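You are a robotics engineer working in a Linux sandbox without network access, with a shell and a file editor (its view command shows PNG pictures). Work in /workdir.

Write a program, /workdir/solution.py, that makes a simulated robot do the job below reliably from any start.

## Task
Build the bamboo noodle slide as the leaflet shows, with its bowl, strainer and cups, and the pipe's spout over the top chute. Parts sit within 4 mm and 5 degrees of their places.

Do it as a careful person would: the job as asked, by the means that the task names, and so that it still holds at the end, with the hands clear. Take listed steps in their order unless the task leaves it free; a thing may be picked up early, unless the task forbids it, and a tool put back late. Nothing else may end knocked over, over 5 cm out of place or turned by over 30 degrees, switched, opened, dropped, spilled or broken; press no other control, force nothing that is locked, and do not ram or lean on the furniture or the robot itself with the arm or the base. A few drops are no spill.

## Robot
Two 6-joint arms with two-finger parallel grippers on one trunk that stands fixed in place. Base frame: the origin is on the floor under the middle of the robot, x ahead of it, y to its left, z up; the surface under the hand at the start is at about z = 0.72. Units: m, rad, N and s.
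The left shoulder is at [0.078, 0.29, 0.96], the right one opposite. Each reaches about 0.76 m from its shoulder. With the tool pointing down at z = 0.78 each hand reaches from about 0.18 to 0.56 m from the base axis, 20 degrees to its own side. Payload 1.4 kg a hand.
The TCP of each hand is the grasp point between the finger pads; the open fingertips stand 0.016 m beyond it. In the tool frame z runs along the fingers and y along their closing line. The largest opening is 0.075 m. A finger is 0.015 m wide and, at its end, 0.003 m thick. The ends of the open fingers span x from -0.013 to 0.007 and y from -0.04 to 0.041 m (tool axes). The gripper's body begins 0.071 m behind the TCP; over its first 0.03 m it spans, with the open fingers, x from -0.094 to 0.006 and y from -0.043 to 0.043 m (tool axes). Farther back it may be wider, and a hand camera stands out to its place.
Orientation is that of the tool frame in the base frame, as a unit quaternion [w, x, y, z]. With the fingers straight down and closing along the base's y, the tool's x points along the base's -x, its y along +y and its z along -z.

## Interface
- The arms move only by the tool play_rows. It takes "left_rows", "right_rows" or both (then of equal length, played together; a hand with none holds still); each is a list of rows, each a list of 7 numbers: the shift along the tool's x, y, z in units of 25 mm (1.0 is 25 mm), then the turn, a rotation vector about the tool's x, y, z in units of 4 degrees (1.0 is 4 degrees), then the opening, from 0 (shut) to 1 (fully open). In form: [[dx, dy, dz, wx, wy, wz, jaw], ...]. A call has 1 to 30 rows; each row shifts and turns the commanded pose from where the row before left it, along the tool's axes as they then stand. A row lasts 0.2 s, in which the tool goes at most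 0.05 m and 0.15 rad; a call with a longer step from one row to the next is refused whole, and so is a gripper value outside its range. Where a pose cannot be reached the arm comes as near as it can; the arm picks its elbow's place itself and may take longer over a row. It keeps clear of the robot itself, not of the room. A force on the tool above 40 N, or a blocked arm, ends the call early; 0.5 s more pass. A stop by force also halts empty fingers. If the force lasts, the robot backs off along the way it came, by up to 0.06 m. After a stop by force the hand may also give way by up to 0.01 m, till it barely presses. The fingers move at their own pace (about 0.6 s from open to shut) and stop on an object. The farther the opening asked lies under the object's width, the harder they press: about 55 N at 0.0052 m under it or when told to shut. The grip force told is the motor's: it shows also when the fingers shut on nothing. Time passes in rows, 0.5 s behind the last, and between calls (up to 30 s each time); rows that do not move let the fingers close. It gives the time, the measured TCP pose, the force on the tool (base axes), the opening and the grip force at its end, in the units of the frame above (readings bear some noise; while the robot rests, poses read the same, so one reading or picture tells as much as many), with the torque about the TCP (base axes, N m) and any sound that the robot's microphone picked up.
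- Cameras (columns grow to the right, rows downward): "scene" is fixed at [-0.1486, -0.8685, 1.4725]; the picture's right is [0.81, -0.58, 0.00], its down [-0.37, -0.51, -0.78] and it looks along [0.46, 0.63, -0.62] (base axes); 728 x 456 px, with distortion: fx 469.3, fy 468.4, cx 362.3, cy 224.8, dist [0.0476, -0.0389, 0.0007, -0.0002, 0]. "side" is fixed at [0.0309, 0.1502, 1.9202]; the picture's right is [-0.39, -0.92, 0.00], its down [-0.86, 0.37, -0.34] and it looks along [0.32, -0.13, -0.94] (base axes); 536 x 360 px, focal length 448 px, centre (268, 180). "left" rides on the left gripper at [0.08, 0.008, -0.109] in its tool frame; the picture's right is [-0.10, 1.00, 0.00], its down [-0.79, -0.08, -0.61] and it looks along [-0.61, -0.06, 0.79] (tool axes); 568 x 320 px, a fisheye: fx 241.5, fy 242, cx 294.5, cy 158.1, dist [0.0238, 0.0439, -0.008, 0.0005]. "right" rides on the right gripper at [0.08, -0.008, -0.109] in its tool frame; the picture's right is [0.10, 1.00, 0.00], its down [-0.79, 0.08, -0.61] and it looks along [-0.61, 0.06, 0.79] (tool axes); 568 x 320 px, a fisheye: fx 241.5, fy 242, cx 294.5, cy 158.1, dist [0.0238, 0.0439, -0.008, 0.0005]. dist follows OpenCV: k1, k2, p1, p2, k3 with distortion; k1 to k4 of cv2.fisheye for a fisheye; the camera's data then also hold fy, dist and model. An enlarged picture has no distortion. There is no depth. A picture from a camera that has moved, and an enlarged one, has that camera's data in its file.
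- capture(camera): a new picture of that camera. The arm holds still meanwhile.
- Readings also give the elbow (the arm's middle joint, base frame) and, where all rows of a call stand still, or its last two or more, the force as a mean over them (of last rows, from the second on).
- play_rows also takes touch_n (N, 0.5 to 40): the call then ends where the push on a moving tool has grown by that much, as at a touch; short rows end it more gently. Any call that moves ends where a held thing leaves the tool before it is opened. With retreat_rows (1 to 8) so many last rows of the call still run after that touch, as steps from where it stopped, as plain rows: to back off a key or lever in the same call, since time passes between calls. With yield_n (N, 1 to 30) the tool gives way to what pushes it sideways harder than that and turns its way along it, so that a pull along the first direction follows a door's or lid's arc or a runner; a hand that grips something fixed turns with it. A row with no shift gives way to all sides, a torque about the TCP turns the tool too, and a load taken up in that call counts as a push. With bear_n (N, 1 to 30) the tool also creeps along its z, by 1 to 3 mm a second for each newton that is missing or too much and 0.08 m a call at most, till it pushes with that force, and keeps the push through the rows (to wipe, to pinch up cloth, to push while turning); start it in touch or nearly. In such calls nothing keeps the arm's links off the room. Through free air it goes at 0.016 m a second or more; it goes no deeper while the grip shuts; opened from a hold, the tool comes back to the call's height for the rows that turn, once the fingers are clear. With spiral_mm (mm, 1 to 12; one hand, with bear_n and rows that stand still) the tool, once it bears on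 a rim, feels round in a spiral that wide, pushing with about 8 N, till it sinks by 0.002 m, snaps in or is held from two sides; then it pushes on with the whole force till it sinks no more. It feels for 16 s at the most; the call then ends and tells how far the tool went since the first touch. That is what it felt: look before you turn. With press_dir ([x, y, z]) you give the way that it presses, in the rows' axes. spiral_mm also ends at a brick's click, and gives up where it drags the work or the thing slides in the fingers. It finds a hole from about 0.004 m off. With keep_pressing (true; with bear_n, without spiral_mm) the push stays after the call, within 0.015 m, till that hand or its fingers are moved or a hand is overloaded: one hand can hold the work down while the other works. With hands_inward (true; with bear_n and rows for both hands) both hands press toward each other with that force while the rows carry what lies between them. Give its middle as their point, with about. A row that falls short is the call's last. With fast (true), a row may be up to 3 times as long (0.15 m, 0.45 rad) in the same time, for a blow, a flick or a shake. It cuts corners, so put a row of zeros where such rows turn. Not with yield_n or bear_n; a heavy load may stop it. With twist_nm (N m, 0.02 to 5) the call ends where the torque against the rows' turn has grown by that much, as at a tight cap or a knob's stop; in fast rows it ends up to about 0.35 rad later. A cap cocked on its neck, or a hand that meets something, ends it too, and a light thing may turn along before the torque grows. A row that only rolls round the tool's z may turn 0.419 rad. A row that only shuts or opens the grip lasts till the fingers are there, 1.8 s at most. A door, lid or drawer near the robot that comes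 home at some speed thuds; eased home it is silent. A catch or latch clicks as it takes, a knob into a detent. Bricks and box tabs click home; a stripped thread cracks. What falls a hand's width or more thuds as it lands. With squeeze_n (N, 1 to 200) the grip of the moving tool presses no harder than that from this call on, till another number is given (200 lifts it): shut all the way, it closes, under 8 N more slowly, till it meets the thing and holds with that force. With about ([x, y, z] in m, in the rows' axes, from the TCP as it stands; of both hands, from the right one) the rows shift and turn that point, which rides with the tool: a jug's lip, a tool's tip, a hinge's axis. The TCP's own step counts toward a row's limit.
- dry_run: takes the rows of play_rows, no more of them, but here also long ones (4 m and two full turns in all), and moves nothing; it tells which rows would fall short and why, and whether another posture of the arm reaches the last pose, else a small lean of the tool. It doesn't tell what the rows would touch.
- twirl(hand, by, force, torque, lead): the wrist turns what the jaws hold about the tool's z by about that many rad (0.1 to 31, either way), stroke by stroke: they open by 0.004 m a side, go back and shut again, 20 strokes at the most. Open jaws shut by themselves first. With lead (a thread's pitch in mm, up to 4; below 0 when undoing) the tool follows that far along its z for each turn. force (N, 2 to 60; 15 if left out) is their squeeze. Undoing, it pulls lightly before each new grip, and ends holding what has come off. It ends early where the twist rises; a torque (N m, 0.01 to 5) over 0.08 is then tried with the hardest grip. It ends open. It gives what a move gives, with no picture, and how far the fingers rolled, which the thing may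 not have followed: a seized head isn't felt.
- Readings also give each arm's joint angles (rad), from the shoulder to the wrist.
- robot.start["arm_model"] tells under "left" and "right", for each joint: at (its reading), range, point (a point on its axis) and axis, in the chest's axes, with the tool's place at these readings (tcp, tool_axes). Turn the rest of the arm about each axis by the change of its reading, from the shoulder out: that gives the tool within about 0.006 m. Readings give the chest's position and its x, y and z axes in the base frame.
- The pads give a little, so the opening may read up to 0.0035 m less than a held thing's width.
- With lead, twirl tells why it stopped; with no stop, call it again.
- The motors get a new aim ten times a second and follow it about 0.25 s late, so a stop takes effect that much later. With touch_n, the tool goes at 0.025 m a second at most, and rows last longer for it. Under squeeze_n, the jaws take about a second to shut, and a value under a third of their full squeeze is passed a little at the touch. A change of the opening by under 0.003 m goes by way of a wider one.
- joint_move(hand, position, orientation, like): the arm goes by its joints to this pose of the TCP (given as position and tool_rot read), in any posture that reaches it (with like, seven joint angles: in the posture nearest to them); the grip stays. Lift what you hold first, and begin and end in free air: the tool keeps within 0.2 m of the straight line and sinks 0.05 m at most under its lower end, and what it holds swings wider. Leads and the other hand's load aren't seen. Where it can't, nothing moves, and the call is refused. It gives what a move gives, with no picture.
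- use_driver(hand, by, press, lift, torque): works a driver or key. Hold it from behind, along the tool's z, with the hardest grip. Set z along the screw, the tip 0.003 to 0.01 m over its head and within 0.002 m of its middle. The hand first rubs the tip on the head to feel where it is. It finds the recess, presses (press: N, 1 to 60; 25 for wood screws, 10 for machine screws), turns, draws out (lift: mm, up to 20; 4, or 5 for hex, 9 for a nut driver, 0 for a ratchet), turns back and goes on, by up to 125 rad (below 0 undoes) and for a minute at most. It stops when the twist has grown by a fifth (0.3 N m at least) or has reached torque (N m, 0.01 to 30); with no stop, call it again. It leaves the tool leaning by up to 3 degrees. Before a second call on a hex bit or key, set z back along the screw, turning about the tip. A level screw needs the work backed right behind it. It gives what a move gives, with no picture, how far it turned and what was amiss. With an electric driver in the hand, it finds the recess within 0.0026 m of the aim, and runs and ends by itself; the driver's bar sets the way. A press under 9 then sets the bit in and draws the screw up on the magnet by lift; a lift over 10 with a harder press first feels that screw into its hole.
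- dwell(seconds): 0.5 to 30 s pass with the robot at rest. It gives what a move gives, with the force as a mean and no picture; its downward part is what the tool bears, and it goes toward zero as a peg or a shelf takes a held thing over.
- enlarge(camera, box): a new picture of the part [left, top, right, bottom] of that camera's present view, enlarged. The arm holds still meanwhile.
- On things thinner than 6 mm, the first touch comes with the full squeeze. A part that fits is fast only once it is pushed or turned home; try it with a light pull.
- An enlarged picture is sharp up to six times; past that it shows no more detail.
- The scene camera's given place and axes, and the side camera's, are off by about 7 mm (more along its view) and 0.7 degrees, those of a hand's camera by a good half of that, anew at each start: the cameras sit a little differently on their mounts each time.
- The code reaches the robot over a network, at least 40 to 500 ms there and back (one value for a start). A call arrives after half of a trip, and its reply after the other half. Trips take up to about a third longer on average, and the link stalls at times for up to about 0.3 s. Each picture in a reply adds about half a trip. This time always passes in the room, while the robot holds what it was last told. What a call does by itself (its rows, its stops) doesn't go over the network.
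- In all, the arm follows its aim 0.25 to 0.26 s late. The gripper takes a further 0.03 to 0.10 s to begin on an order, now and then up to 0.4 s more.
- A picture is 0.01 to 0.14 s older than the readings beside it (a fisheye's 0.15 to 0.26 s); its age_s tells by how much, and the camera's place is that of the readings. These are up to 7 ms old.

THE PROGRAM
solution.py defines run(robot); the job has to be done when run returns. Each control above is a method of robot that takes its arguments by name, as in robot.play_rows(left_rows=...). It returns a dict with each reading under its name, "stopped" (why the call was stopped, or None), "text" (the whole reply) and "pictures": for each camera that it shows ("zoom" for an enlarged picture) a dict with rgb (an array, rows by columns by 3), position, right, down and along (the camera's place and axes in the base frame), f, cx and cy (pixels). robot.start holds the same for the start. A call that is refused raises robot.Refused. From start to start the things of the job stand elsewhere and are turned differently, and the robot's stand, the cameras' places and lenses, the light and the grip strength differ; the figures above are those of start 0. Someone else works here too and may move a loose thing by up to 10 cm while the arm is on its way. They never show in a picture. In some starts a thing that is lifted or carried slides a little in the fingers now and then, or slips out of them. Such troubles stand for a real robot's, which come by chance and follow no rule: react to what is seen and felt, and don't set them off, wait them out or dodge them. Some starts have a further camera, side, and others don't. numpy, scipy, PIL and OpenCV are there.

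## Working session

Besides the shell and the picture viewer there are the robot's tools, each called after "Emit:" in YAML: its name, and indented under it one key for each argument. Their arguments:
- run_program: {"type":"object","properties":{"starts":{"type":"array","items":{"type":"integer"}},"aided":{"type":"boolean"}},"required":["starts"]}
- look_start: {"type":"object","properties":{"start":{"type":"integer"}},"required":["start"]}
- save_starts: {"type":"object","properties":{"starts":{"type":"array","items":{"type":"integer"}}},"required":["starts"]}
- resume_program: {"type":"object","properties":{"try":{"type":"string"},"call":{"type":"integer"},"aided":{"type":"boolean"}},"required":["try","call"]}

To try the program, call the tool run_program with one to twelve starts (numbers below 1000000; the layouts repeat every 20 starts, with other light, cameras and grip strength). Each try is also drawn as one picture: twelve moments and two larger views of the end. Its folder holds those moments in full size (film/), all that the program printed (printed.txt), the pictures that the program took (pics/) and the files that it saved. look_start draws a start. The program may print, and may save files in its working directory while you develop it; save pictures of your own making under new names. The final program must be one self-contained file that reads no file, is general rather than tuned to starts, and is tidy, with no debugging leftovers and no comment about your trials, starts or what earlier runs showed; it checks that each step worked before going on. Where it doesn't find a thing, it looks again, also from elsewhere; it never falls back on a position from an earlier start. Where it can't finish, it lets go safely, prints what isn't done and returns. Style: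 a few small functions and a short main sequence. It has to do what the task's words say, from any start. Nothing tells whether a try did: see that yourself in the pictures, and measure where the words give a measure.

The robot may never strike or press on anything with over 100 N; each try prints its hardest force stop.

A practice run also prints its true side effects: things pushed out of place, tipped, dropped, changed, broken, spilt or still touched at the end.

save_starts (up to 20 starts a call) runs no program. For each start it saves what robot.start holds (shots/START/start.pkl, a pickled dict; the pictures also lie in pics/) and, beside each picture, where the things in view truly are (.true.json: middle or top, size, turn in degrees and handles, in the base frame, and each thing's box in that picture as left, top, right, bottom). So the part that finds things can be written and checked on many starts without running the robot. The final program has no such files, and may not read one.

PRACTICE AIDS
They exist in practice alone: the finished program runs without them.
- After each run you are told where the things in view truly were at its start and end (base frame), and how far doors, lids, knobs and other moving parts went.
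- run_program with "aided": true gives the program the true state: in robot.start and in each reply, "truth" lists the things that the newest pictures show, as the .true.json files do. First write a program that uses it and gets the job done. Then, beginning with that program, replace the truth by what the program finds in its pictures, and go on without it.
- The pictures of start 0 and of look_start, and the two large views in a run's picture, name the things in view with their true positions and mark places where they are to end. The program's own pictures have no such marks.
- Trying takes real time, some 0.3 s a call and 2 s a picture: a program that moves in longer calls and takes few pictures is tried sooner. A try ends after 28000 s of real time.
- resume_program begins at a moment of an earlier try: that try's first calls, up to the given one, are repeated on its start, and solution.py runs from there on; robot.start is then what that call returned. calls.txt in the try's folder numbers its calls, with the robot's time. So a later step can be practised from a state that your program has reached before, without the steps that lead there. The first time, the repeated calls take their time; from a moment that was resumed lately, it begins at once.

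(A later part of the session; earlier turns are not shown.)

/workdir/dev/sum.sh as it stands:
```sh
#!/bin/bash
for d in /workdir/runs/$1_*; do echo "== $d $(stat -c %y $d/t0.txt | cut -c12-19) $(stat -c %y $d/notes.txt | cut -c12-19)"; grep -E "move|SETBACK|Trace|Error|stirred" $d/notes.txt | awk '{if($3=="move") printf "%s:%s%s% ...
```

Emit:
run_program:
  starts: [23,34,24,35]
  aided: true

```text
start 23: the program ran to its end; ended at 283 s after 146 calls; force stops 0; side effects: none; picture: runs/014_start23/film.png
truly, at the start (base frame, m): noodle slide base middle [0.586, -0.105, 0.737], turned -88.0 degrees; short red banded post middle [0.416, -0.27, 0.748], turned -84.0 degrees; short red banded post middle [0.48, -0.514, 0.748], turned 84.0 degrees; bamboo chute middle [0.574, 0.153, 0.748], turned 6.0 degrees; medium yellow banded post middle [0.589, -0.35, 0.787], turned -91.0 degrees; medium yellow banded post middle [0.588, -0.408, 0.787], turned -91.0 degrees; bamboo chute middle [0.595, 0.231, 0.748], turned -1.0 degrees; tall blue banded post middle [0.647, -0.352, 0.812], turned -91.0 degrees; tall blue banded post middle [0.646, -0.41, 0.812], turned -91.0 degrees; bamboo chute middle [0.569, 0.397, 0.748], turned 25.0 degrees; bamboo water pipe middle [0.625, -0.489, 0.838], turned -28.0 degrees; blue drip bowl middle [0.387, -0.539, 0.741], turned 2.0 degrees; woven strainer middle [0.382, -0.395, 0.737], turned -35.0 degrees; white dipping cup middle [0.38, 0.057, 0.745], turned -63.0 degrees; white dipping cup middle [0.372, -0.088, 0.745], turned 175.0 degrees; cane holder middle [0.617, -0.38, 0.734], turned -91.0 degrees
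truly, at the end (base frame, m): noodle slide base middle [0.586, -0.105, 0.737], turned -88.0 degrees; short red banded post middle [0.416, -0.27, 0.748], turned -84.0 degrees; short red banded post middle [0.48, -0.514, 0.748], turned 84.0 degrees; bamboo chute middle [0.574, 0.153, 0.748], turned 6.0 degrees; medium yellow banded post middle [0.589, -0.35, 0.787], turned -91.0 degrees; medium yellow banded post middle [0.588, -0.408, 0.787], turned -91.0 degrees; bamboo chute middle [0.595, 0.231, 0.748], turned -1.0 degrees; tall blue banded post middle [0.647, -0.352, 0.812], turned -91.0 degrees; tall blue banded post middle [0.646, -0.41, 0.812], turned -91.0 degrees; bamboo chute middle [0.569, 0.397, 0.748], turned 25.0 degrees; bamboo water pipe middle [0.625, -0.489, 0.838], turned -28.0 degrees; blue drip bowl middle [0.384, -0.558, 0.741], turned 3.0 degrees; woven strainer middle [0.382, -0.395, 0.737], turned -35.0 degrees; white dipping cup middle [0.578, 0.061, 0.763], turned -120.0 degrees; white dipping cup middle [0.507, 0.059, 0.763], turned 146.0 degrees
Setback: the bowl was not caught
Setback: the bowl is not where it was
Setback: the bowl is not where it was
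Setback: the bowl is not where it was
Setback: the bowl is not where it was
Not in place: a bowl, the strainer, a red post, a red post, the chute on the red posts, a yellow post, a yellow post, the chute on the yellow posts, a blue post, a blue post, the chute on the blue posts, the pipe

start 34: the program ran to its end; ended at 1412 s after 594 calls; force stops 0; side effects: none; picture: runs/014_start34/film.png
truly, at the start (base frame, m): noodle slide base middle [0.527, -0.09, 0.737], turned -90.0 degrees; short red banded post middle [0.45, -0.329, 0.732], turned 4.0 degrees; short red banded post middle [0.479, -0.547, 0.748], turned -86.0 degrees; bamboo chute middle [0.494, 0.151, 0.748], turned -180.0 degrees; medium yellow banded post middle [0.504, -0.379, 0.787], turned -89.0 degrees; medium yellow banded post middle [0.505, -0.437, 0.787], turned -89.0 degrees; bamboo chute middle [0.51, 0.239, 0.748], turned 2.0 degrees; tall blue banded post middle [0.562, -0.378, 0.812], turned -89.0 degrees; tall blue banded post middle [0.563, -0.436, 0.812], turned -89.0 degrees; bamboo chute middle [0.576, 0.393, 0.748], turned 132.0 degrees; bamboo water pipe middle [0.687, -0.395, 0.838], turned -79.0 degrees; blue drip bowl middle [0.398, -0.585, 0.741], turned 91.0 degrees; woven strainer middle [0.335, -0.369, 0.737], turned -85.0 degrees; white dipping cup middle [0.34, -0.095, 0.745], turned -73.0 degrees; white dipping cup middle [0.357, -0.179, 0.745], turned 12.0 degrees; cane holder middle [0.533, -0.408, 0.734], turned -89.0 degrees
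truly, at the end (base frame, m): noodle slide base middle [0.527, -0.09, 0.737], turned -90.0 degrees; short red banded post middle [0.471, -0.143, 0.766], turned -26.0 degrees; short red banded post middle [0.472, -0.013, 0.766], turned -30.0 degrees; bamboo chute middle [0.602, -0.065, 0.91], turned -90.0 degrees; medium yellow banded post middle [0.524, -0.076, 0.791], turned -177.0 degrees; medium yellow banded post middle [0.591, -0.187, 0.791], turned -3.0 degrees; bamboo chute middle [0.472, -0.098, 0.81], turned -90.0 degrees; tall blue banded post middle [0.601, -0.111, 0.816], turned 22.0 degrees; tall blue banded post middle [0.602, 0.019, 0.816], turned -145.0 degrees; bamboo chute middle [0.547, -0.115, 0.86], turned 121.0 degrees; bamboo water pipe middle [0.607, 0.065, 0.856], turned -78.0 degrees; blue drip bowl middle [0.473, -0.232, 0.759], turned 143.0 degrees; woven strainer middle [0.475, -0.232, 0.771], turned -131.0 degrees; white dipping cup middle [0.455, 0.077, 0.763], turned -54.0 degrees; white dipping cup middle [0.524, 0.077, 0.763], turned 26.0 degrees
Setback: the strainer is not where it was
Setback: a red post was only moved about
The slide is built.

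start 24: the program ran to its end; ended at 805 s after 395 calls; force stops 0; side effects: none; picture: runs/014_start24/film.png
truly, at the start (base frame, m): noodle slide base middle [0.572, 0.0, 0.737], turned -90.0 degrees; short red banded post middle [0.369, -0.445, 0.748], turned 98.0 degrees; short red banded post middle [0.439, -0.211, 0.732], turned -135.0 degrees; bamboo chute middle [0.518, 0.261, 0.748], turned 180.0 degrees; medium yellow banded post middle [0.548, -0.269, 0.787], turned -91.0 degrees; medium yellow banded post middle [0.548, -0.327, 0.787], turned -91.0 degrees; bamboo chute middle [0.651, 0.338, 0.748], turned 0.0 degrees; tall blue banded post middle [0.606, -0.269, 0.812], turned -91.0 degrees; tall blue banded post middle [0.606, -0.327, 0.812], turned -91.0 degrees; bamboo chute middle [0.528, 0.472, 0.748], turned 0.0 degrees; bamboo water pipe middle [0.68, -0.385, 0.838], turned -135.0 degrees; blue drip bowl middle [0.57, -0.443, 0.741], turned 96.0 degrees; woven strainer middle [0.358, -0.232, 0.737], turned -115.0 degrees; white dipping cup middle [0.394, 0.084, 0.745], turned -167.0 degrees; white dipping cup middle [0.381, -0.045, 0.745], turned 29.0 degrees; cane holder middle [0.577, -0.298, 0.734], turned -91.0 degrees
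truly, at the end (base frame, m): noodle slide base middle [0.572, 0.0, 0.737], turned -90.0 degrees; short red banded post middle [0.517, 0.077, 0.766], turned -164.0 degrees; short red banded post middle [0.517, -0.053, 0.766], turned 127.0 degrees; bamboo chute middle [0.593, -0.024, 0.86], turned 121.0 degrees; medium yellow banded post middle [0.636, -0.097, 0.791], turned -50.0 degrees; medium yellow banded post middle [0.569, 0.014, 0.791], turned -124.0 degrees; bamboo chute middle [0.518, -0.008, 0.81], turned -90.0 degrees; tall blue banded post middle [0.647, -0.02, 0.816], turned -44.0 degrees; tall blue banded post middle [0.647, 0.11, 0.816], turned -108.0 degrees; bamboo chute middle [0.647, 0.025, 0.91], turned -90.0 degrees; bamboo water pipe middle [0.647, 0.155, 0.856], turned -90.0 degrees; blue drip bowl middle [0.521, -0.141, 0.759], turned 102.0 degrees; woven strainer middle [0.519, -0.143, 0.771], turned 157.0 degrees; white dipping cup middle [0.498, 0.166, 0.763], turned -155.0 degrees; white dipping cup middle [0.568, 0.165, 0.763], turned 147.0 degrees
The slide is built.

start 35: the program ran to its end; ended at 769 s after 370 calls; force stops 0; side effects: none; picture: runs/014_start35/film.png
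truly, at the start (base frame, m): noodle slide base middle [0.559, -0.089, 0.737], turned 89.0 degrees; short red banded post middle [0.415, -0.201, 0.748], turned 2.0 degrees; short red banded post middle [0.481, -0.548, 0.748], turned 15.0 degrees; bamboo chute middle [0.551, 0.154, 0.748], turned -180.0 degrees; medium yellow banded post middle [0.589, -0.377, 0.787], turned -83.0 degrees; medium yellow banded post middle [0.596, -0.434, 0.787], turned -83.0 degrees; bamboo chute middle [0.519, 0.222, 0.748], turned 2.0 degrees; tall blue banded post middle [0.647, -0.37, 0.812], turned -83.0 degrees; tall blue banded post middle [0.653, -0.428, 0.812], turned -83.0 degrees; bamboo chute middle [0.468, 0.37, 0.748], turned -136.0 degrees; bamboo water pipe middle [0.55, -0.537, 0.838], turned 13.0 degrees; blue drip bowl middle [0.377, -0.526, 0.741], turned -88.0 degrees; woven strainer middle [0.371, -0.316, 0.737], turned -7.0 degrees; white dipping cup middle [0.365, 0.14, 0.745], turned 66.0 degrees; white dipping cup middle [0.367, 0.038, 0.745], turned 124.0 degrees; cane holder middle [0.621, -0.402, 0.734], turned -83.0 degrees
truly, at the end (base frame, m): noodle slide base middle [0.559, -0.089, 0.737], turned 89.0 degrees; short red banded post middle [0.613, -0.167, 0.766], turned -96.0 degrees; short red banded post middle [0.615, -0.037, 0.766], turned 64.0 degrees; bamboo chute middle [0.614, -0.082, 0.81], turned 89.0 degrees; medium yellow banded post middle [0.496, 0.009, 0.791], turned 3.0 degrees; medium yellow banded post middle [0.562, -0.104, 0.791], turned -104.0 degrees; bamboo chute middle [0.539, -0.064, 0.86], turned -60.0 degrees; tall blue banded post middle [0.482, -0.198, 0.816], turned 34.0 degrees; tall blue banded post middle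 [0.484, -0.068, 0.816], turned -33.0 degrees; bamboo chute middle [0.484, -0.114, 0.91], turned 89.0 degrees; bamboo water pipe middle [0.482, -0.243, 0.856], turned 90.0 degrees; blue drip bowl middle [0.611, 0.052, 0.759], turned 66.0 degrees; woven strainer middle [0.609, 0.053, 0.771], turned 116.0 degrees; white dipping cup middle [0.63, -0.255, 0.763], turned 24.0 degrees; white dipping cup middle [0.559, -0.255, 0.763], turned 136.0 degrees
Setback: the right arm has no free way
The slide is built.
```

```bash
cd /workdir; dev/sum.sh 014; sed -n '25,40p;120,136p' /tmp/mon.txt
```

```text
== /workdir/runs/014_start23 18:08:14 18:15:48
50:cupL(1.5) 72:cupL(1.5) 95:bowR(1.4) 
   107 248s SETBACK the bowl was not caught
113:bowR(1.5) 
   118 259s SETBACK the bowl is not where it was
122:bowR(1.5) 
   127 265s SETBACK the bowl is not where it was
131:bowR(1.6) 
   136 271s SETBACK the bowl is not where it was
140:bowR(1.5) 
   145 277s SETBACK the bowl is not where it was

== /workdir/runs/014_start24 18:08:14 18:29:29
28:cupL(1.4) 49:cupL(1.5) 71:bowR(1.4) 94:strR(4.0) 117:redR(1.8) 137:redR(4.0) 158:chuL(1.7) 181:yelR(1.7) 206:yelR(2.0) ~-0.3 233:chuL(2.3) 260:bluR>(5.4) 278:bluL(1.7) 300:bluR(2.9) 323:chuL(4.3) 348:pipR>(6.3) 366:pipL(2.1) 
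== /workdir/runs/014_start34 18:08:11 18:48:34
29:cupL(1.4) 49:cupL(1.5) 70:bowR(1.4) 93:strR(3.8) 
   100 244s SETBACK the strainer is not where it was
104:strR(3.9) 126:redR(1.8) 146:yelR>(1.5) 163:yelR>(1.8) 182:bluR>(1.6) 199:bluR>(1.6) 218:redR>(14.6) 237:yelR>(1.4) 256:redR>(11.0) 
   273 813s SETBACK a red post was only moved about
277:redL(5.3) 299:chuL(1.9) 319:yelR(1.7) 341:yelR(2.2) 360:chuL(2.9) ~0.2 395:bluR(2.2) ~7.4 ~16.6 ~16.1 ~2.6 479:bluR(3.0) 503:chuL(6.8) 539:pipR>(5.9) 560:pipL(1.8) 
== /workdir/runs/014_start35 18:08:14 18:28:12
28:cupR(1.5) 47:cupR(1.4) 67:bowR(1.9) 96:strR(4.1) 118:redR(1.9) ~-0.7 139:redR(2.2) 
   148 348s SETBACK the right arm has no free way
162:redR(2.2) 181:chuL(4.2) 204:yelR(1.7) 226:yelR(1.6) 245:chuL(1.9) 266:bluR(1.6) 288:bluR(1.6) 310:chuL(2.2) 342:pipR(1.6) 
18:09:34
Mem:            3984        1019        2775          13         414        2965
0.2 0 [kdamond.0]   
18:10:34
Mem:            3984        1025        2793          13         389        2959
0.2 0 [kdamond.0]   
0.2 16580 /process_api --firecracker-init --addr 0.0.0.0:2024
18:21:34
Mem:            3984         820        3055          13         333        3164
0.2 0 [kdamond.0]   
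0.2 16208 /process_api --firecracker-init --addr 0.0.0.0:2024
18:22:34
Mem:            3984         872        2996          13         340        3111
0.2 0 [kdamond.0]   
0.2 16768 /process_api --firecracker-init --addr 0.0.0.0:2024
```

```bash
cd /workdir; ls; ls runs | tail -20; wc -l src/*.py
```

```text
dev
pics
runs
shots
solution.py
src
start0
v
002_start0
003_start0
004_start0
005_start0
006_start4
007_start0
007_start6
008_start0
008_start6
009_start0
009_start4
010_start1
011_start2
012_start1
013_start2
013_start3
014_start23
014_start24
014_start34
014_start35
  111 src/p1_geom.py
   60 src/p2_mesh.py
  160 src/p3_shapes.py
  192 src/p4_view.py
   64 src/p5_belief.py
  171 src/p6_arm.py
   74 src/p7_bench.py
   95 src/p8_route.py
  168 src/p9_find.py
   93 src/pa_survey.py
  147 src/pb_plan.py
  193 src/pc_hand.py
  127 src/pd_job.py
 1655 total
```

```bash
cd /workdir; cat src/p1_geom.py src/p2_mesh.py src/p3_shapes.py
```

```text
"""Builds the bamboo noodle slide in the order that its leaflet shows.

Every part has a model. Pictures are matched against the models' edges, which gives the places
of the parts, the true place of each camera, and how a part sits in the hand.
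"""
import collections
import contextlib
import functools
import itertools

import cv2
import numpy as np
from scipy.linalg import block_diag
from scipy.ndimage import binary_dilation, binary_opening
from scipy.spatial import Delaunay, cKDTree
from scipy.spatial.transform import Rotation

# ---------------------------------------------------------------- frames

X, Y, Z = np.eye(3)
inv, norm = np.linalg.inv, np.linalg.norm


def shift(x=0.0, y=0.0, z=0.0):
    T = np.zeros(np.broadcast(x, y, z).shape + (4, 4)) + np.eye(4)
    T[..., 0, 3], T[..., 1, 3], T[..., 2, 3] = x, y, z
    return T


def turn(axis, angle):
    """Frames turned about the x (0), y (1) or z (2) axis."""
    angle = np.asarray(angle, float)
    T = np.zeros(angle.shape + (4, 4))
    i, j = (axis + 1) % 3, (axis + 2) % 3
    T[..., 3, 3] = T[..., axis, axis] = 1
    T[..., i, i] = T[..., j, j] = np.cos(angle)
    T[..., j, i] = np.sin(angle)
    T[..., i, j] = -np.sin(angle)
    return T


def frame(six):
    """Frames, each of a shift and a rotation vector."""
    six = np.array(six, float)
    T = np.zeros(six.shape[:-1] + (4, 4))
    T[..., :3, :3] = Rotation.from_rotvec(six[..., 3:]).as_matrix()
    T[..., :3, 3], T[..., 3, 3] = six[..., :3], 1
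    return T


def unframe(T):
    return np.concatenate([T[..., :3, 3], Rotation.from_matrix(T[..., :3, :3]).as_rotvec()], -1)


def apply(T, points):
    return np.asarray(points) @ np.swapaxes(T[..., :3, :3], -1, -2) + (T[:3, 3] if T.ndim == 2 else T[..., None, :3, 3])


def unit(v):
    return v / np.maximum(norm(v, axis=-1, keepdims=True), 1e-12)


def yaw_of(T):
    return np.arctan2(T[1, 0] - T[0, 1], T[0, 0] + T[1, 1])


def wrap(angle):
    return (angle + np.pi) % (2 * np.pi) - np.pi


# ---------------------------------------------------------------- the arms' kinematics

SIDE = {"left": 1.0, "right": -1.0}
JOINT_LOW = np.array([-2.583, -1.536, 0.035, -1.536, 0.035, -2.059])
JOINT_HIGH = np.array([3.019, 2.059, 3.054, 1.536, 3.107, 2.059])


def links(hand, q):
    """Frames of the six links; the last is the tool's."""
    q, s = np.asarray(q, float), -SIDE[hand]
    a = shift(0.06, -0.3 * s, 0.96) @ turn(2, s * q[..., 0])
    b = a @ shift(0.02) @ turn(1, q[..., 1])
    c = b @ shift(z=0.264) @ turn(1, q[..., 2])
    d = c @ shift(-0.06, 0, 0.245) @ turn(1, q[..., 3])
    e = d @ shift(z=0.074) @ turn(0, s * (q[..., 4] - np.pi / 2))
    return a, b, c, d, e, e @ turn(2, s * q[..., 5]) @ shift(0.044, 0, 0.1663)


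def forward(hand, q):
    return links(hand, q)[-1]


def inverse(hand, T):
    """Joint angles for tool frames; NaN where the arm is too short."""
    s, R = -SIDE[hand], T[..., :3, :3]
    wrist = T[..., :3, 3] - 0.044 * R[..., 0] - 0.1663 * R[..., 2] - [0.06, -0.3 * s, 0.96]
    swing = np.arctan2(wrist[..., 1], wrist[..., 0])
    M = turn(2, -swing)[..., :3, :3] @ R
    pitch = np.arctan2(M[..., 0, 2], M[..., 2, 2]) % (2 * np.pi)
    r = np.hypot(wrist[..., 0], wrist[..., 1]) - 0.02 - 0.074 * np.sin(pitch)
    z = wrist[..., 2] - 0.074 * np.cos(pitch)
    upper, fore = 0.264, np.hypot(0.06, 0.245)
    with np.errstate(invalid="ignore"):
        bend = np.arccos((r * r + z * z - upper ** 2 - fore ** 2) / (2 * upper * fore))
    shoulder = np.arctan2(r, z) - np.arctan2(fore * np.sin(bend), upper + fore * np.cos(bend))
    elbow = bend + np.arctan2(0.06, 0.245)
    return np.stack([s * swing, shoulder, elbow, pitch - shoulder - elbow,
                     np.pi / 2 - s * np.arcsin(np.clip(M[..., 1, 2], -1, 1)),
                     s * np.arctan2(M[..., 1, 0], M[..., 1, 1])], -1)


# ---------------------------------------------------------------- meshes

class Mesh:
    """Quads with a colour each. Flat ones lie under everything else and are drawn first."""

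    def __init__(self, grids):
        """grids: (points[rows, columns, 3], a colour for each strip between rows, flat)."""
        quads = [np.stack([g[:-1, :-1], g[:-1, 1:], g[1:, 1:], g[1:, :-1]], 2).reshape(-1, 4, 3) for g, _, _ in grids]
        self.grids, self.quads = grids, np.concatenate(quads)
        self.colour = np.concatenate([np.repeat(np.array(c, float), g.shape[1] - 1, 0) for g, c, _ in grids])
        self.flat = np.concatenate([np.full(len(q), flat) for q, (_, _, flat) in zip(quads, grids)])
        self.normal = unit(np.cross(self.quads[:, 2] - self.quads[:, 0], self.quads[:, 3] - self.quads[:, 1]))
        self.centre = self.quads.mean(1)
        self._find_edges()

    def _find_edges(self):
        ends = np.stack([self.quads, np.roll(self.quads, -1, 1)], 2).reshape(-1, 2, 3)
        faces = {}
        for k in np.flatnonzero(norm(ends[:, 0] - ends[:, 1], axis=1) > 1e-6):
            faces.setdefault(tuple(np.round(ends[k].sum(0) * 2e5 + 0.123).astype(int)), []).append(k)
        pairs = np.array([(v[0], v[-1]) for v in faces.values()])
        self.edge_index, self.edges, self.sides = pairs[:, 0], ends[pairs[:, 0]], pairs // 4
        a, b = self.sides.T
        self.marked = ((a == b) | ((self.normal[a] * self.normal[b]).sum(1) < 0.8)
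                       | (self.colour[a] != self.colour[b]).any(1))

    @functools.cache
    def cloud(self, spacing):
        """Points on the surface, about that far apart."""
        u, v = np.mgrid[0:1:6j, 0:1:6j].reshape(2, -1)
        points = (np.c_[(1 - u) * (1 - v), u * (1 - v), u * v, (1 - u) * v] @ self.quads).reshape(-1, 3)
        return points[np.unique(np.round(points / spacing), axis=0, return_index=True)[1]]


def lathe(profile, at=np.eye(4), sides=24, flat=False):
    """A turned shape. profile: (radius mm, height mm, colour up to the next point), solid on its left."""
    rows, colours = [], []
    for (r0, z0, colour), (r1, z1, _) in zip(profile, profile[1:]):
        pieces = int(np.hypot(r1 - r0, z1 - z0) / 14) + 1
        rows += list(np.linspace((r0, z0), (r1, z1), pieces, endpoint=False))
        colours += [colour] * pieces
    r, z = np.array(rows + [profile[-1][:2]]).T[:, :, None] / 1000
    angle = np.linspace(0, 2 * np.pi, sides + 1)
    return [(apply(at, np.stack([r * np.cos(angle), r * np.sin(angle), z + 0 * angle], -1)), colours, flat)]


def sheet(corners, colour, step, flat):
    """A quad, its corners counter-clockwise as seen from outside, cut into small ones."""
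    a, b, c, d = np.array(corners, float)
    columns, rows = (int(norm(e - a) / step + 1e-6) + 2 for e in (b, d))
    return [(np.linspace(np.linspace(a, b, columns), np.linspace(d, c, columns), rows), [colour] * (rows - 1), flat)]


def stack(levels, colour, step=0.0207, flat=False):
    """The solid through rectangles, each given as (z, x from, x to, y from, y to) in mm, from below."""
    rings = [np.array([(a, c, z), (b, c, z), (b, d, z), (a, d, z)]) / 1000 for z, a, b, c, d in levels]
    walls = [[low[i - 1], low[i], high[i], high[i - 1]] for low, high in zip(rings, rings[1:]) for i in range(4)]
    return sum((sheet(face, colour, step, flat) for face in walls + [rings[-1], rings[0][::-1]]), [])


# ---------------------------------------------------------------- the kit (its measures are in mm)

TABLE = 0.72
GREY, WHITE, BLACK = (190, 190, 190), (195, 195, 195), (60, 60, 60)
WOOD, PALE, CREAM, BROWN, WICKER = (135, 98, 80), (205, 183, 150), (265, 245, 205), (115, 83, 66), (110, 92, 62)
GREEN, NODE, PITH, GLAZE = (122, 145, 82), (65, 88, 48), (190, 177, 136), (76, 90, 122)
BANDS = {"red": (162, 64, 58), "yellow": (200, 160, 57), "blue": (57, 75, 138), "pipe": (185, 182, 180)}
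LENGTHS = {"red": 44, "yellow": 94, "blue": 144, "pipe": 236}
DECKS = {"base": (400, 216, 19), "holder": (104, 220, 14)}
# Of two sockets, the first is under the closed end of their chute.
SOCKETS = {"red": [(-76.3, -54), (53.7, -54)], "yellow": [(97.8, 65.1), (-13.6, -1.7)],
           "blue": [(-109.1, 75.7), (20.9, 75.7)], "pipe": [(-175.9, 75.7)]}
RINGS = {"cup": [(-165, -72.1), (-165, -2.1)], "bowl": [(142.4, -51)]}
HOLDER_SOCKETS = [(x, y) for x in (-29, 29) for y in (-87, -29, 29, 87)][:-1]
CHUTE_FEET = (-85, 45)
CHUTE_AXIS = shift(z=0.0465) @ turn(1, np.radians(5))
STRAINER_SEAT = 0.016
# Height, then back and front edge, then inner and outer face, in the tool's frame.
FINGER = np.array([(-58, -94, 5, 4, 25), (-46, -92, 4, 4, 25), (-28, -50, 4, 3, 17.8),
                   (-12, -33, 4.8, 1.5, 9.5), (4, -15.6, 5.9, 0, 4.8), (16, -4.4, 6.2, 0, 2.7)])


def dim(colour, share):
    return tuple(share * c for c in colour)


def spot(xy, z=0.0):
    return shift(xy[0] / 1000, xy[1] / 1000, z / 1000)


def ring(xy, outer, inner, foot, top, colour):
    return lathe([(outer, foot, colour), (outer, top, colour), (inner, top, dim(colour, 0.75)), (inner, foot, None)], spot(xy))


def base_shape():
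    grids = stack([(2, -200, 200, -108, 108), (17, -200, 200, -108, 108), (19, -198, 198, -106, 106)], WOOD, flat=True)
    for kind, colour in BANDS.items():
        for xy in SOCKETS[kind]:
            grids += lathe([(18, 19, colour), (18, 35, colour), (13.9, 35, colour), (12.4, 33.5, dim(colour, 0.5)),
                            (12.4, 19, dim(WOOD, 0.3)), (0, 19, None)], spot(xy))
    for kind, outer in (("cup", 27.1), ("bowl", 38.1)):
        for xy in RINGS[kind]:
            grids += ring(xy, outer, outer - 4.7, 19, 24, PALE)
    return grids


def holder_shape():
    deck = stack([(0, -52, 52, -110, 110), (14, -52, 52, -110, 110)], dim(PALE, 0.8), flat=True)
    return sum((ring(xy, 18, 13.5, 14, 28, dim(PALE, 0.9)) for xy in HOLDER_SOCKETS), deck)


def cane_shape(kind):
    top = LENGTHS[kind]
    profile = [(0, 0, GREEN), (10.4, 0, GREEN), (12, 3.5, GREEN), (12, 22, BANDS[kind]), (12, 36, GREEN)]
    for z in range(70, top - 10, 55):
        profile += [(12, z - 2, NODE), (12, z + 2, GREEN)]
    if kind != "pipe":
        return lathe(profile + [(12, top, GREEN), (6, top, CREAM), (6, top + 9, CREAM), (4, top + 11.5, CREAM), (0, top + 11.5, None)])
    return lathe(profile + [(12, top, GREEN), (0, top, None)]) + spout_shape()


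def spout_shape():
    return lathe([(6.6, 9, CREAM), (6.6, 57.7, CREAM), (0, 57.7, None)], shift(z=0.2235) @ turn(1, np.radians(99)), 16)


def cup_shape():
    return lathe([(0, 0, WHITE), (21.2, 0, WHITE), (24.7, 36, BANDS["blue"]), (25.2, 42, WHITE), (26, 50, dim(WHITE, 1.1)),
                  (22.9, 50, dim(WHITE, 0.67)), (18.1, 5, dim(WHITE, 0.4)), (0, 5, None)], sides=32)


def bowl_shape():
    return lathe([(0, 0, GLAZE), (32.5, 0, GLAZE), (32.5, 7, GLAZE), (41, 9, GLAZE), (49, 42, GLAZE),
                  (46, 42, (155, 166, 176)), (28.5, 4.5, (140, 148, 156)), (0, 4.5, None)], sides=32)


def strainer_shape():
    return lathe([(0, 0, WICKER), (28.6, 0, WICKER), (36.4, 12, WICKER), (43.2, 26, PALE), (50, 26, PALE), (50, 34, dim(CREAM, 0.92)),
                  (39.6, 34, dim(PALE, 0.8)), (39.6, 26.5, WICKER), (32.4, 14, WICKER), (26.6, 3, WICKER), (0, 3, None)], sides=32)


def chute_shape():
    """A sloping half pipe on two feet, closed at its upper end."""
    angle, rim = np.linspace(0, np.pi, 13), dim(CREAM, 0.92)

    def arc(radius, x, depth=1):
        return apply(CHUTE_AXIS, np.c_[x + 0 * angle, -radius * np.cos(angle), -depth * radius * np.sin(angle)] / 1000)

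    xs = np.r_[np.linspace(-125, -10.8, 9), np.linspace(-9.2, 125, 10)]
    outer, inner = np.array([arc(23, x) for x in xs]), np.array([arc(19, max(x, -120.4)) for x in xs])
    skin = [*outer, *inner[::-1], arc(19, -120.4, 0), arc(23, -125, 0), outer[0]]
    grids = [(np.array(skin), [GREEN] * 8 + [NODE] + [GREEN] * 9 + [rim] + [PITH] * 18 + [dim(PITH, 0.9), rim, rim], False),
             (np.array([outer[:, 0], inner[:, 0]]), [rim], False), (np.array([inner[:, -1], outer[:, -1]]), [rim], False)]
    for x in CHUTE_FEET:
        grids += lathe([(7, 8, dim(BROWN, 0.4)), (7, 0, BROWN), (15.6, 0, BROWN), (15.6, 26.5 - 0.0875 * x, None)], spot((x, 0)))
    return grids


def leaflet_shape():
    """The sheet as it leans on its stand, with a patch for its title and for each figure."""
    patches = [(-197, 4, 270, 289, dim(GREY, 0.9))]
    for row, column in np.ndindex(3, 4):
        dark = (row, column) in ((0, 2), (0, 3), (2, 0))
        patches.append((100 * column - 193, 100 * column - 107, 88 * row + 16, 88 * row + 58, (130, 112, 95) if dark else (195, 183, 170)))
    grids = stack([(-2, -210, 210, 0, 297), (0, -210, 210, 0, 297)], dim(WHITE, 1.35), 0.025, flat=True)
    for *edges, colour in patches:
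        grids += stack([(0, *edges), (0.5, *edges)], colour, 0.05)
    return [(apply(shift(z=0.004) @ turn(0, np.radians(60)), points), *rest) for points, *rest in grids]


SHAPES = {"leaflet": leaflet_shape, "base": base_shape, "holder": holder_shape, "cup": cup_shape, "bowl": bowl_shape, "strainer": strainer_shape,
          "chute": chute_shape, "spout": spout_shape, **{kind: functools.partial(cane_shape, kind) for kind in LENGTHS}}
MESHES = {kind: Mesh(shape()) for kind, shape in SHAPES.items()}
ROUND = ("cup", "bowl", "strainer", "red", "yellow", "blue")

# ---------------------------------------------------------------- the robot's shape

# Link, the two ends in that link's frame (mm), radius (mm), colour.
LIMBS = [(1, (0, 0, 20), (0, 0, 264), 42, WHITE), (2, (-60, 0, 10), (-60, 0, 245), 38, WHITE),
         (3, (0, 0, 0), (0, 0, 74), 36, BLACK), (3, (0, 0, 74), (-56, 0, 74), 38, BLACK),
         (5, (-44, 0, -170), (-44, 0, -100), 32, BLACK), (5, (-20, 0, -118), (75, 0, -118), 10, BLACK),
         (5, (86, -8, -118), (86, 8, -118), 19, BLACK)]
SLAB = (-0.085, -0.435, 0.80), (0.165, 0.435, 0.862)


def limb_mesh(a, b, radius, colour):
    along = np.subtract(b, a)
    axes = Rotation.align_vectors(along, Z)[0].as_rotvec()
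    end, reach = norm(along), 0.7 * radius
    return Mesh(lathe([(0, -reach, colour), (radius, -reach, colour), (radius, end + reach, colour), (0, end + reach, None)],
                      frame([*np.divide(a, 1000), *axes]), 10))


@functools.cache
def hand_mesh(gap_mm):
    """The two fingers at that opening."""
    grids = []
    for side in (1, -1):
        levels = [(z, back, front, *sorted(side * (gap_mm / 2 + np.array(faces)))) for z, back, front, *faces in FINGER]
        grids += stack(levels, BLACK, 1)
    return Mesh(grids)


@functools.cache
def hand_balls(gap_mm):
    """Balls that fill the fingers and their rack, as rows of x, y, z and radius in the tool's frame."""
    balls = [(x, y, -69, 14) for x in np.linspace(-83, -5, 5) for y in np.linspace(-50, 50, 6)]
    for z in (14, 9, 3, -4, -12, -21, -30, -39, -48):
        back, front, inner, outer = (np.interp(z, FINGER[:, 0], column) for column in FINGER.T[1:])
        radius = max(2.5, (outer - inner) / 2)
        for x in np.linspace(back + radius, front - radius, int((front - back) / (radius + 3.5)) + 1):
            balls += [(x, side * (gap_mm / 2 + inner + radius), z, radius) for side in (1, -1)]
    return np.array(balls) / 1000


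LIMB_MESHES = [(limb[0], limb_mesh(*limb[1:])) for limb in LIMBS]
LIMB_MESHES.append((5, Mesh(stack([(-82, -94, 6, -50, 50), (-56, -94, 8, -55, 55)], BLACK, 0.03))))
LIMB_BALLS = [(link, np.linspace((*a, radius), (*b, radius), int(norm(np.subtract(b, a)) / radius) + 2) / 1000)
              for link, a, b, radius, _ in LIMBS]
```

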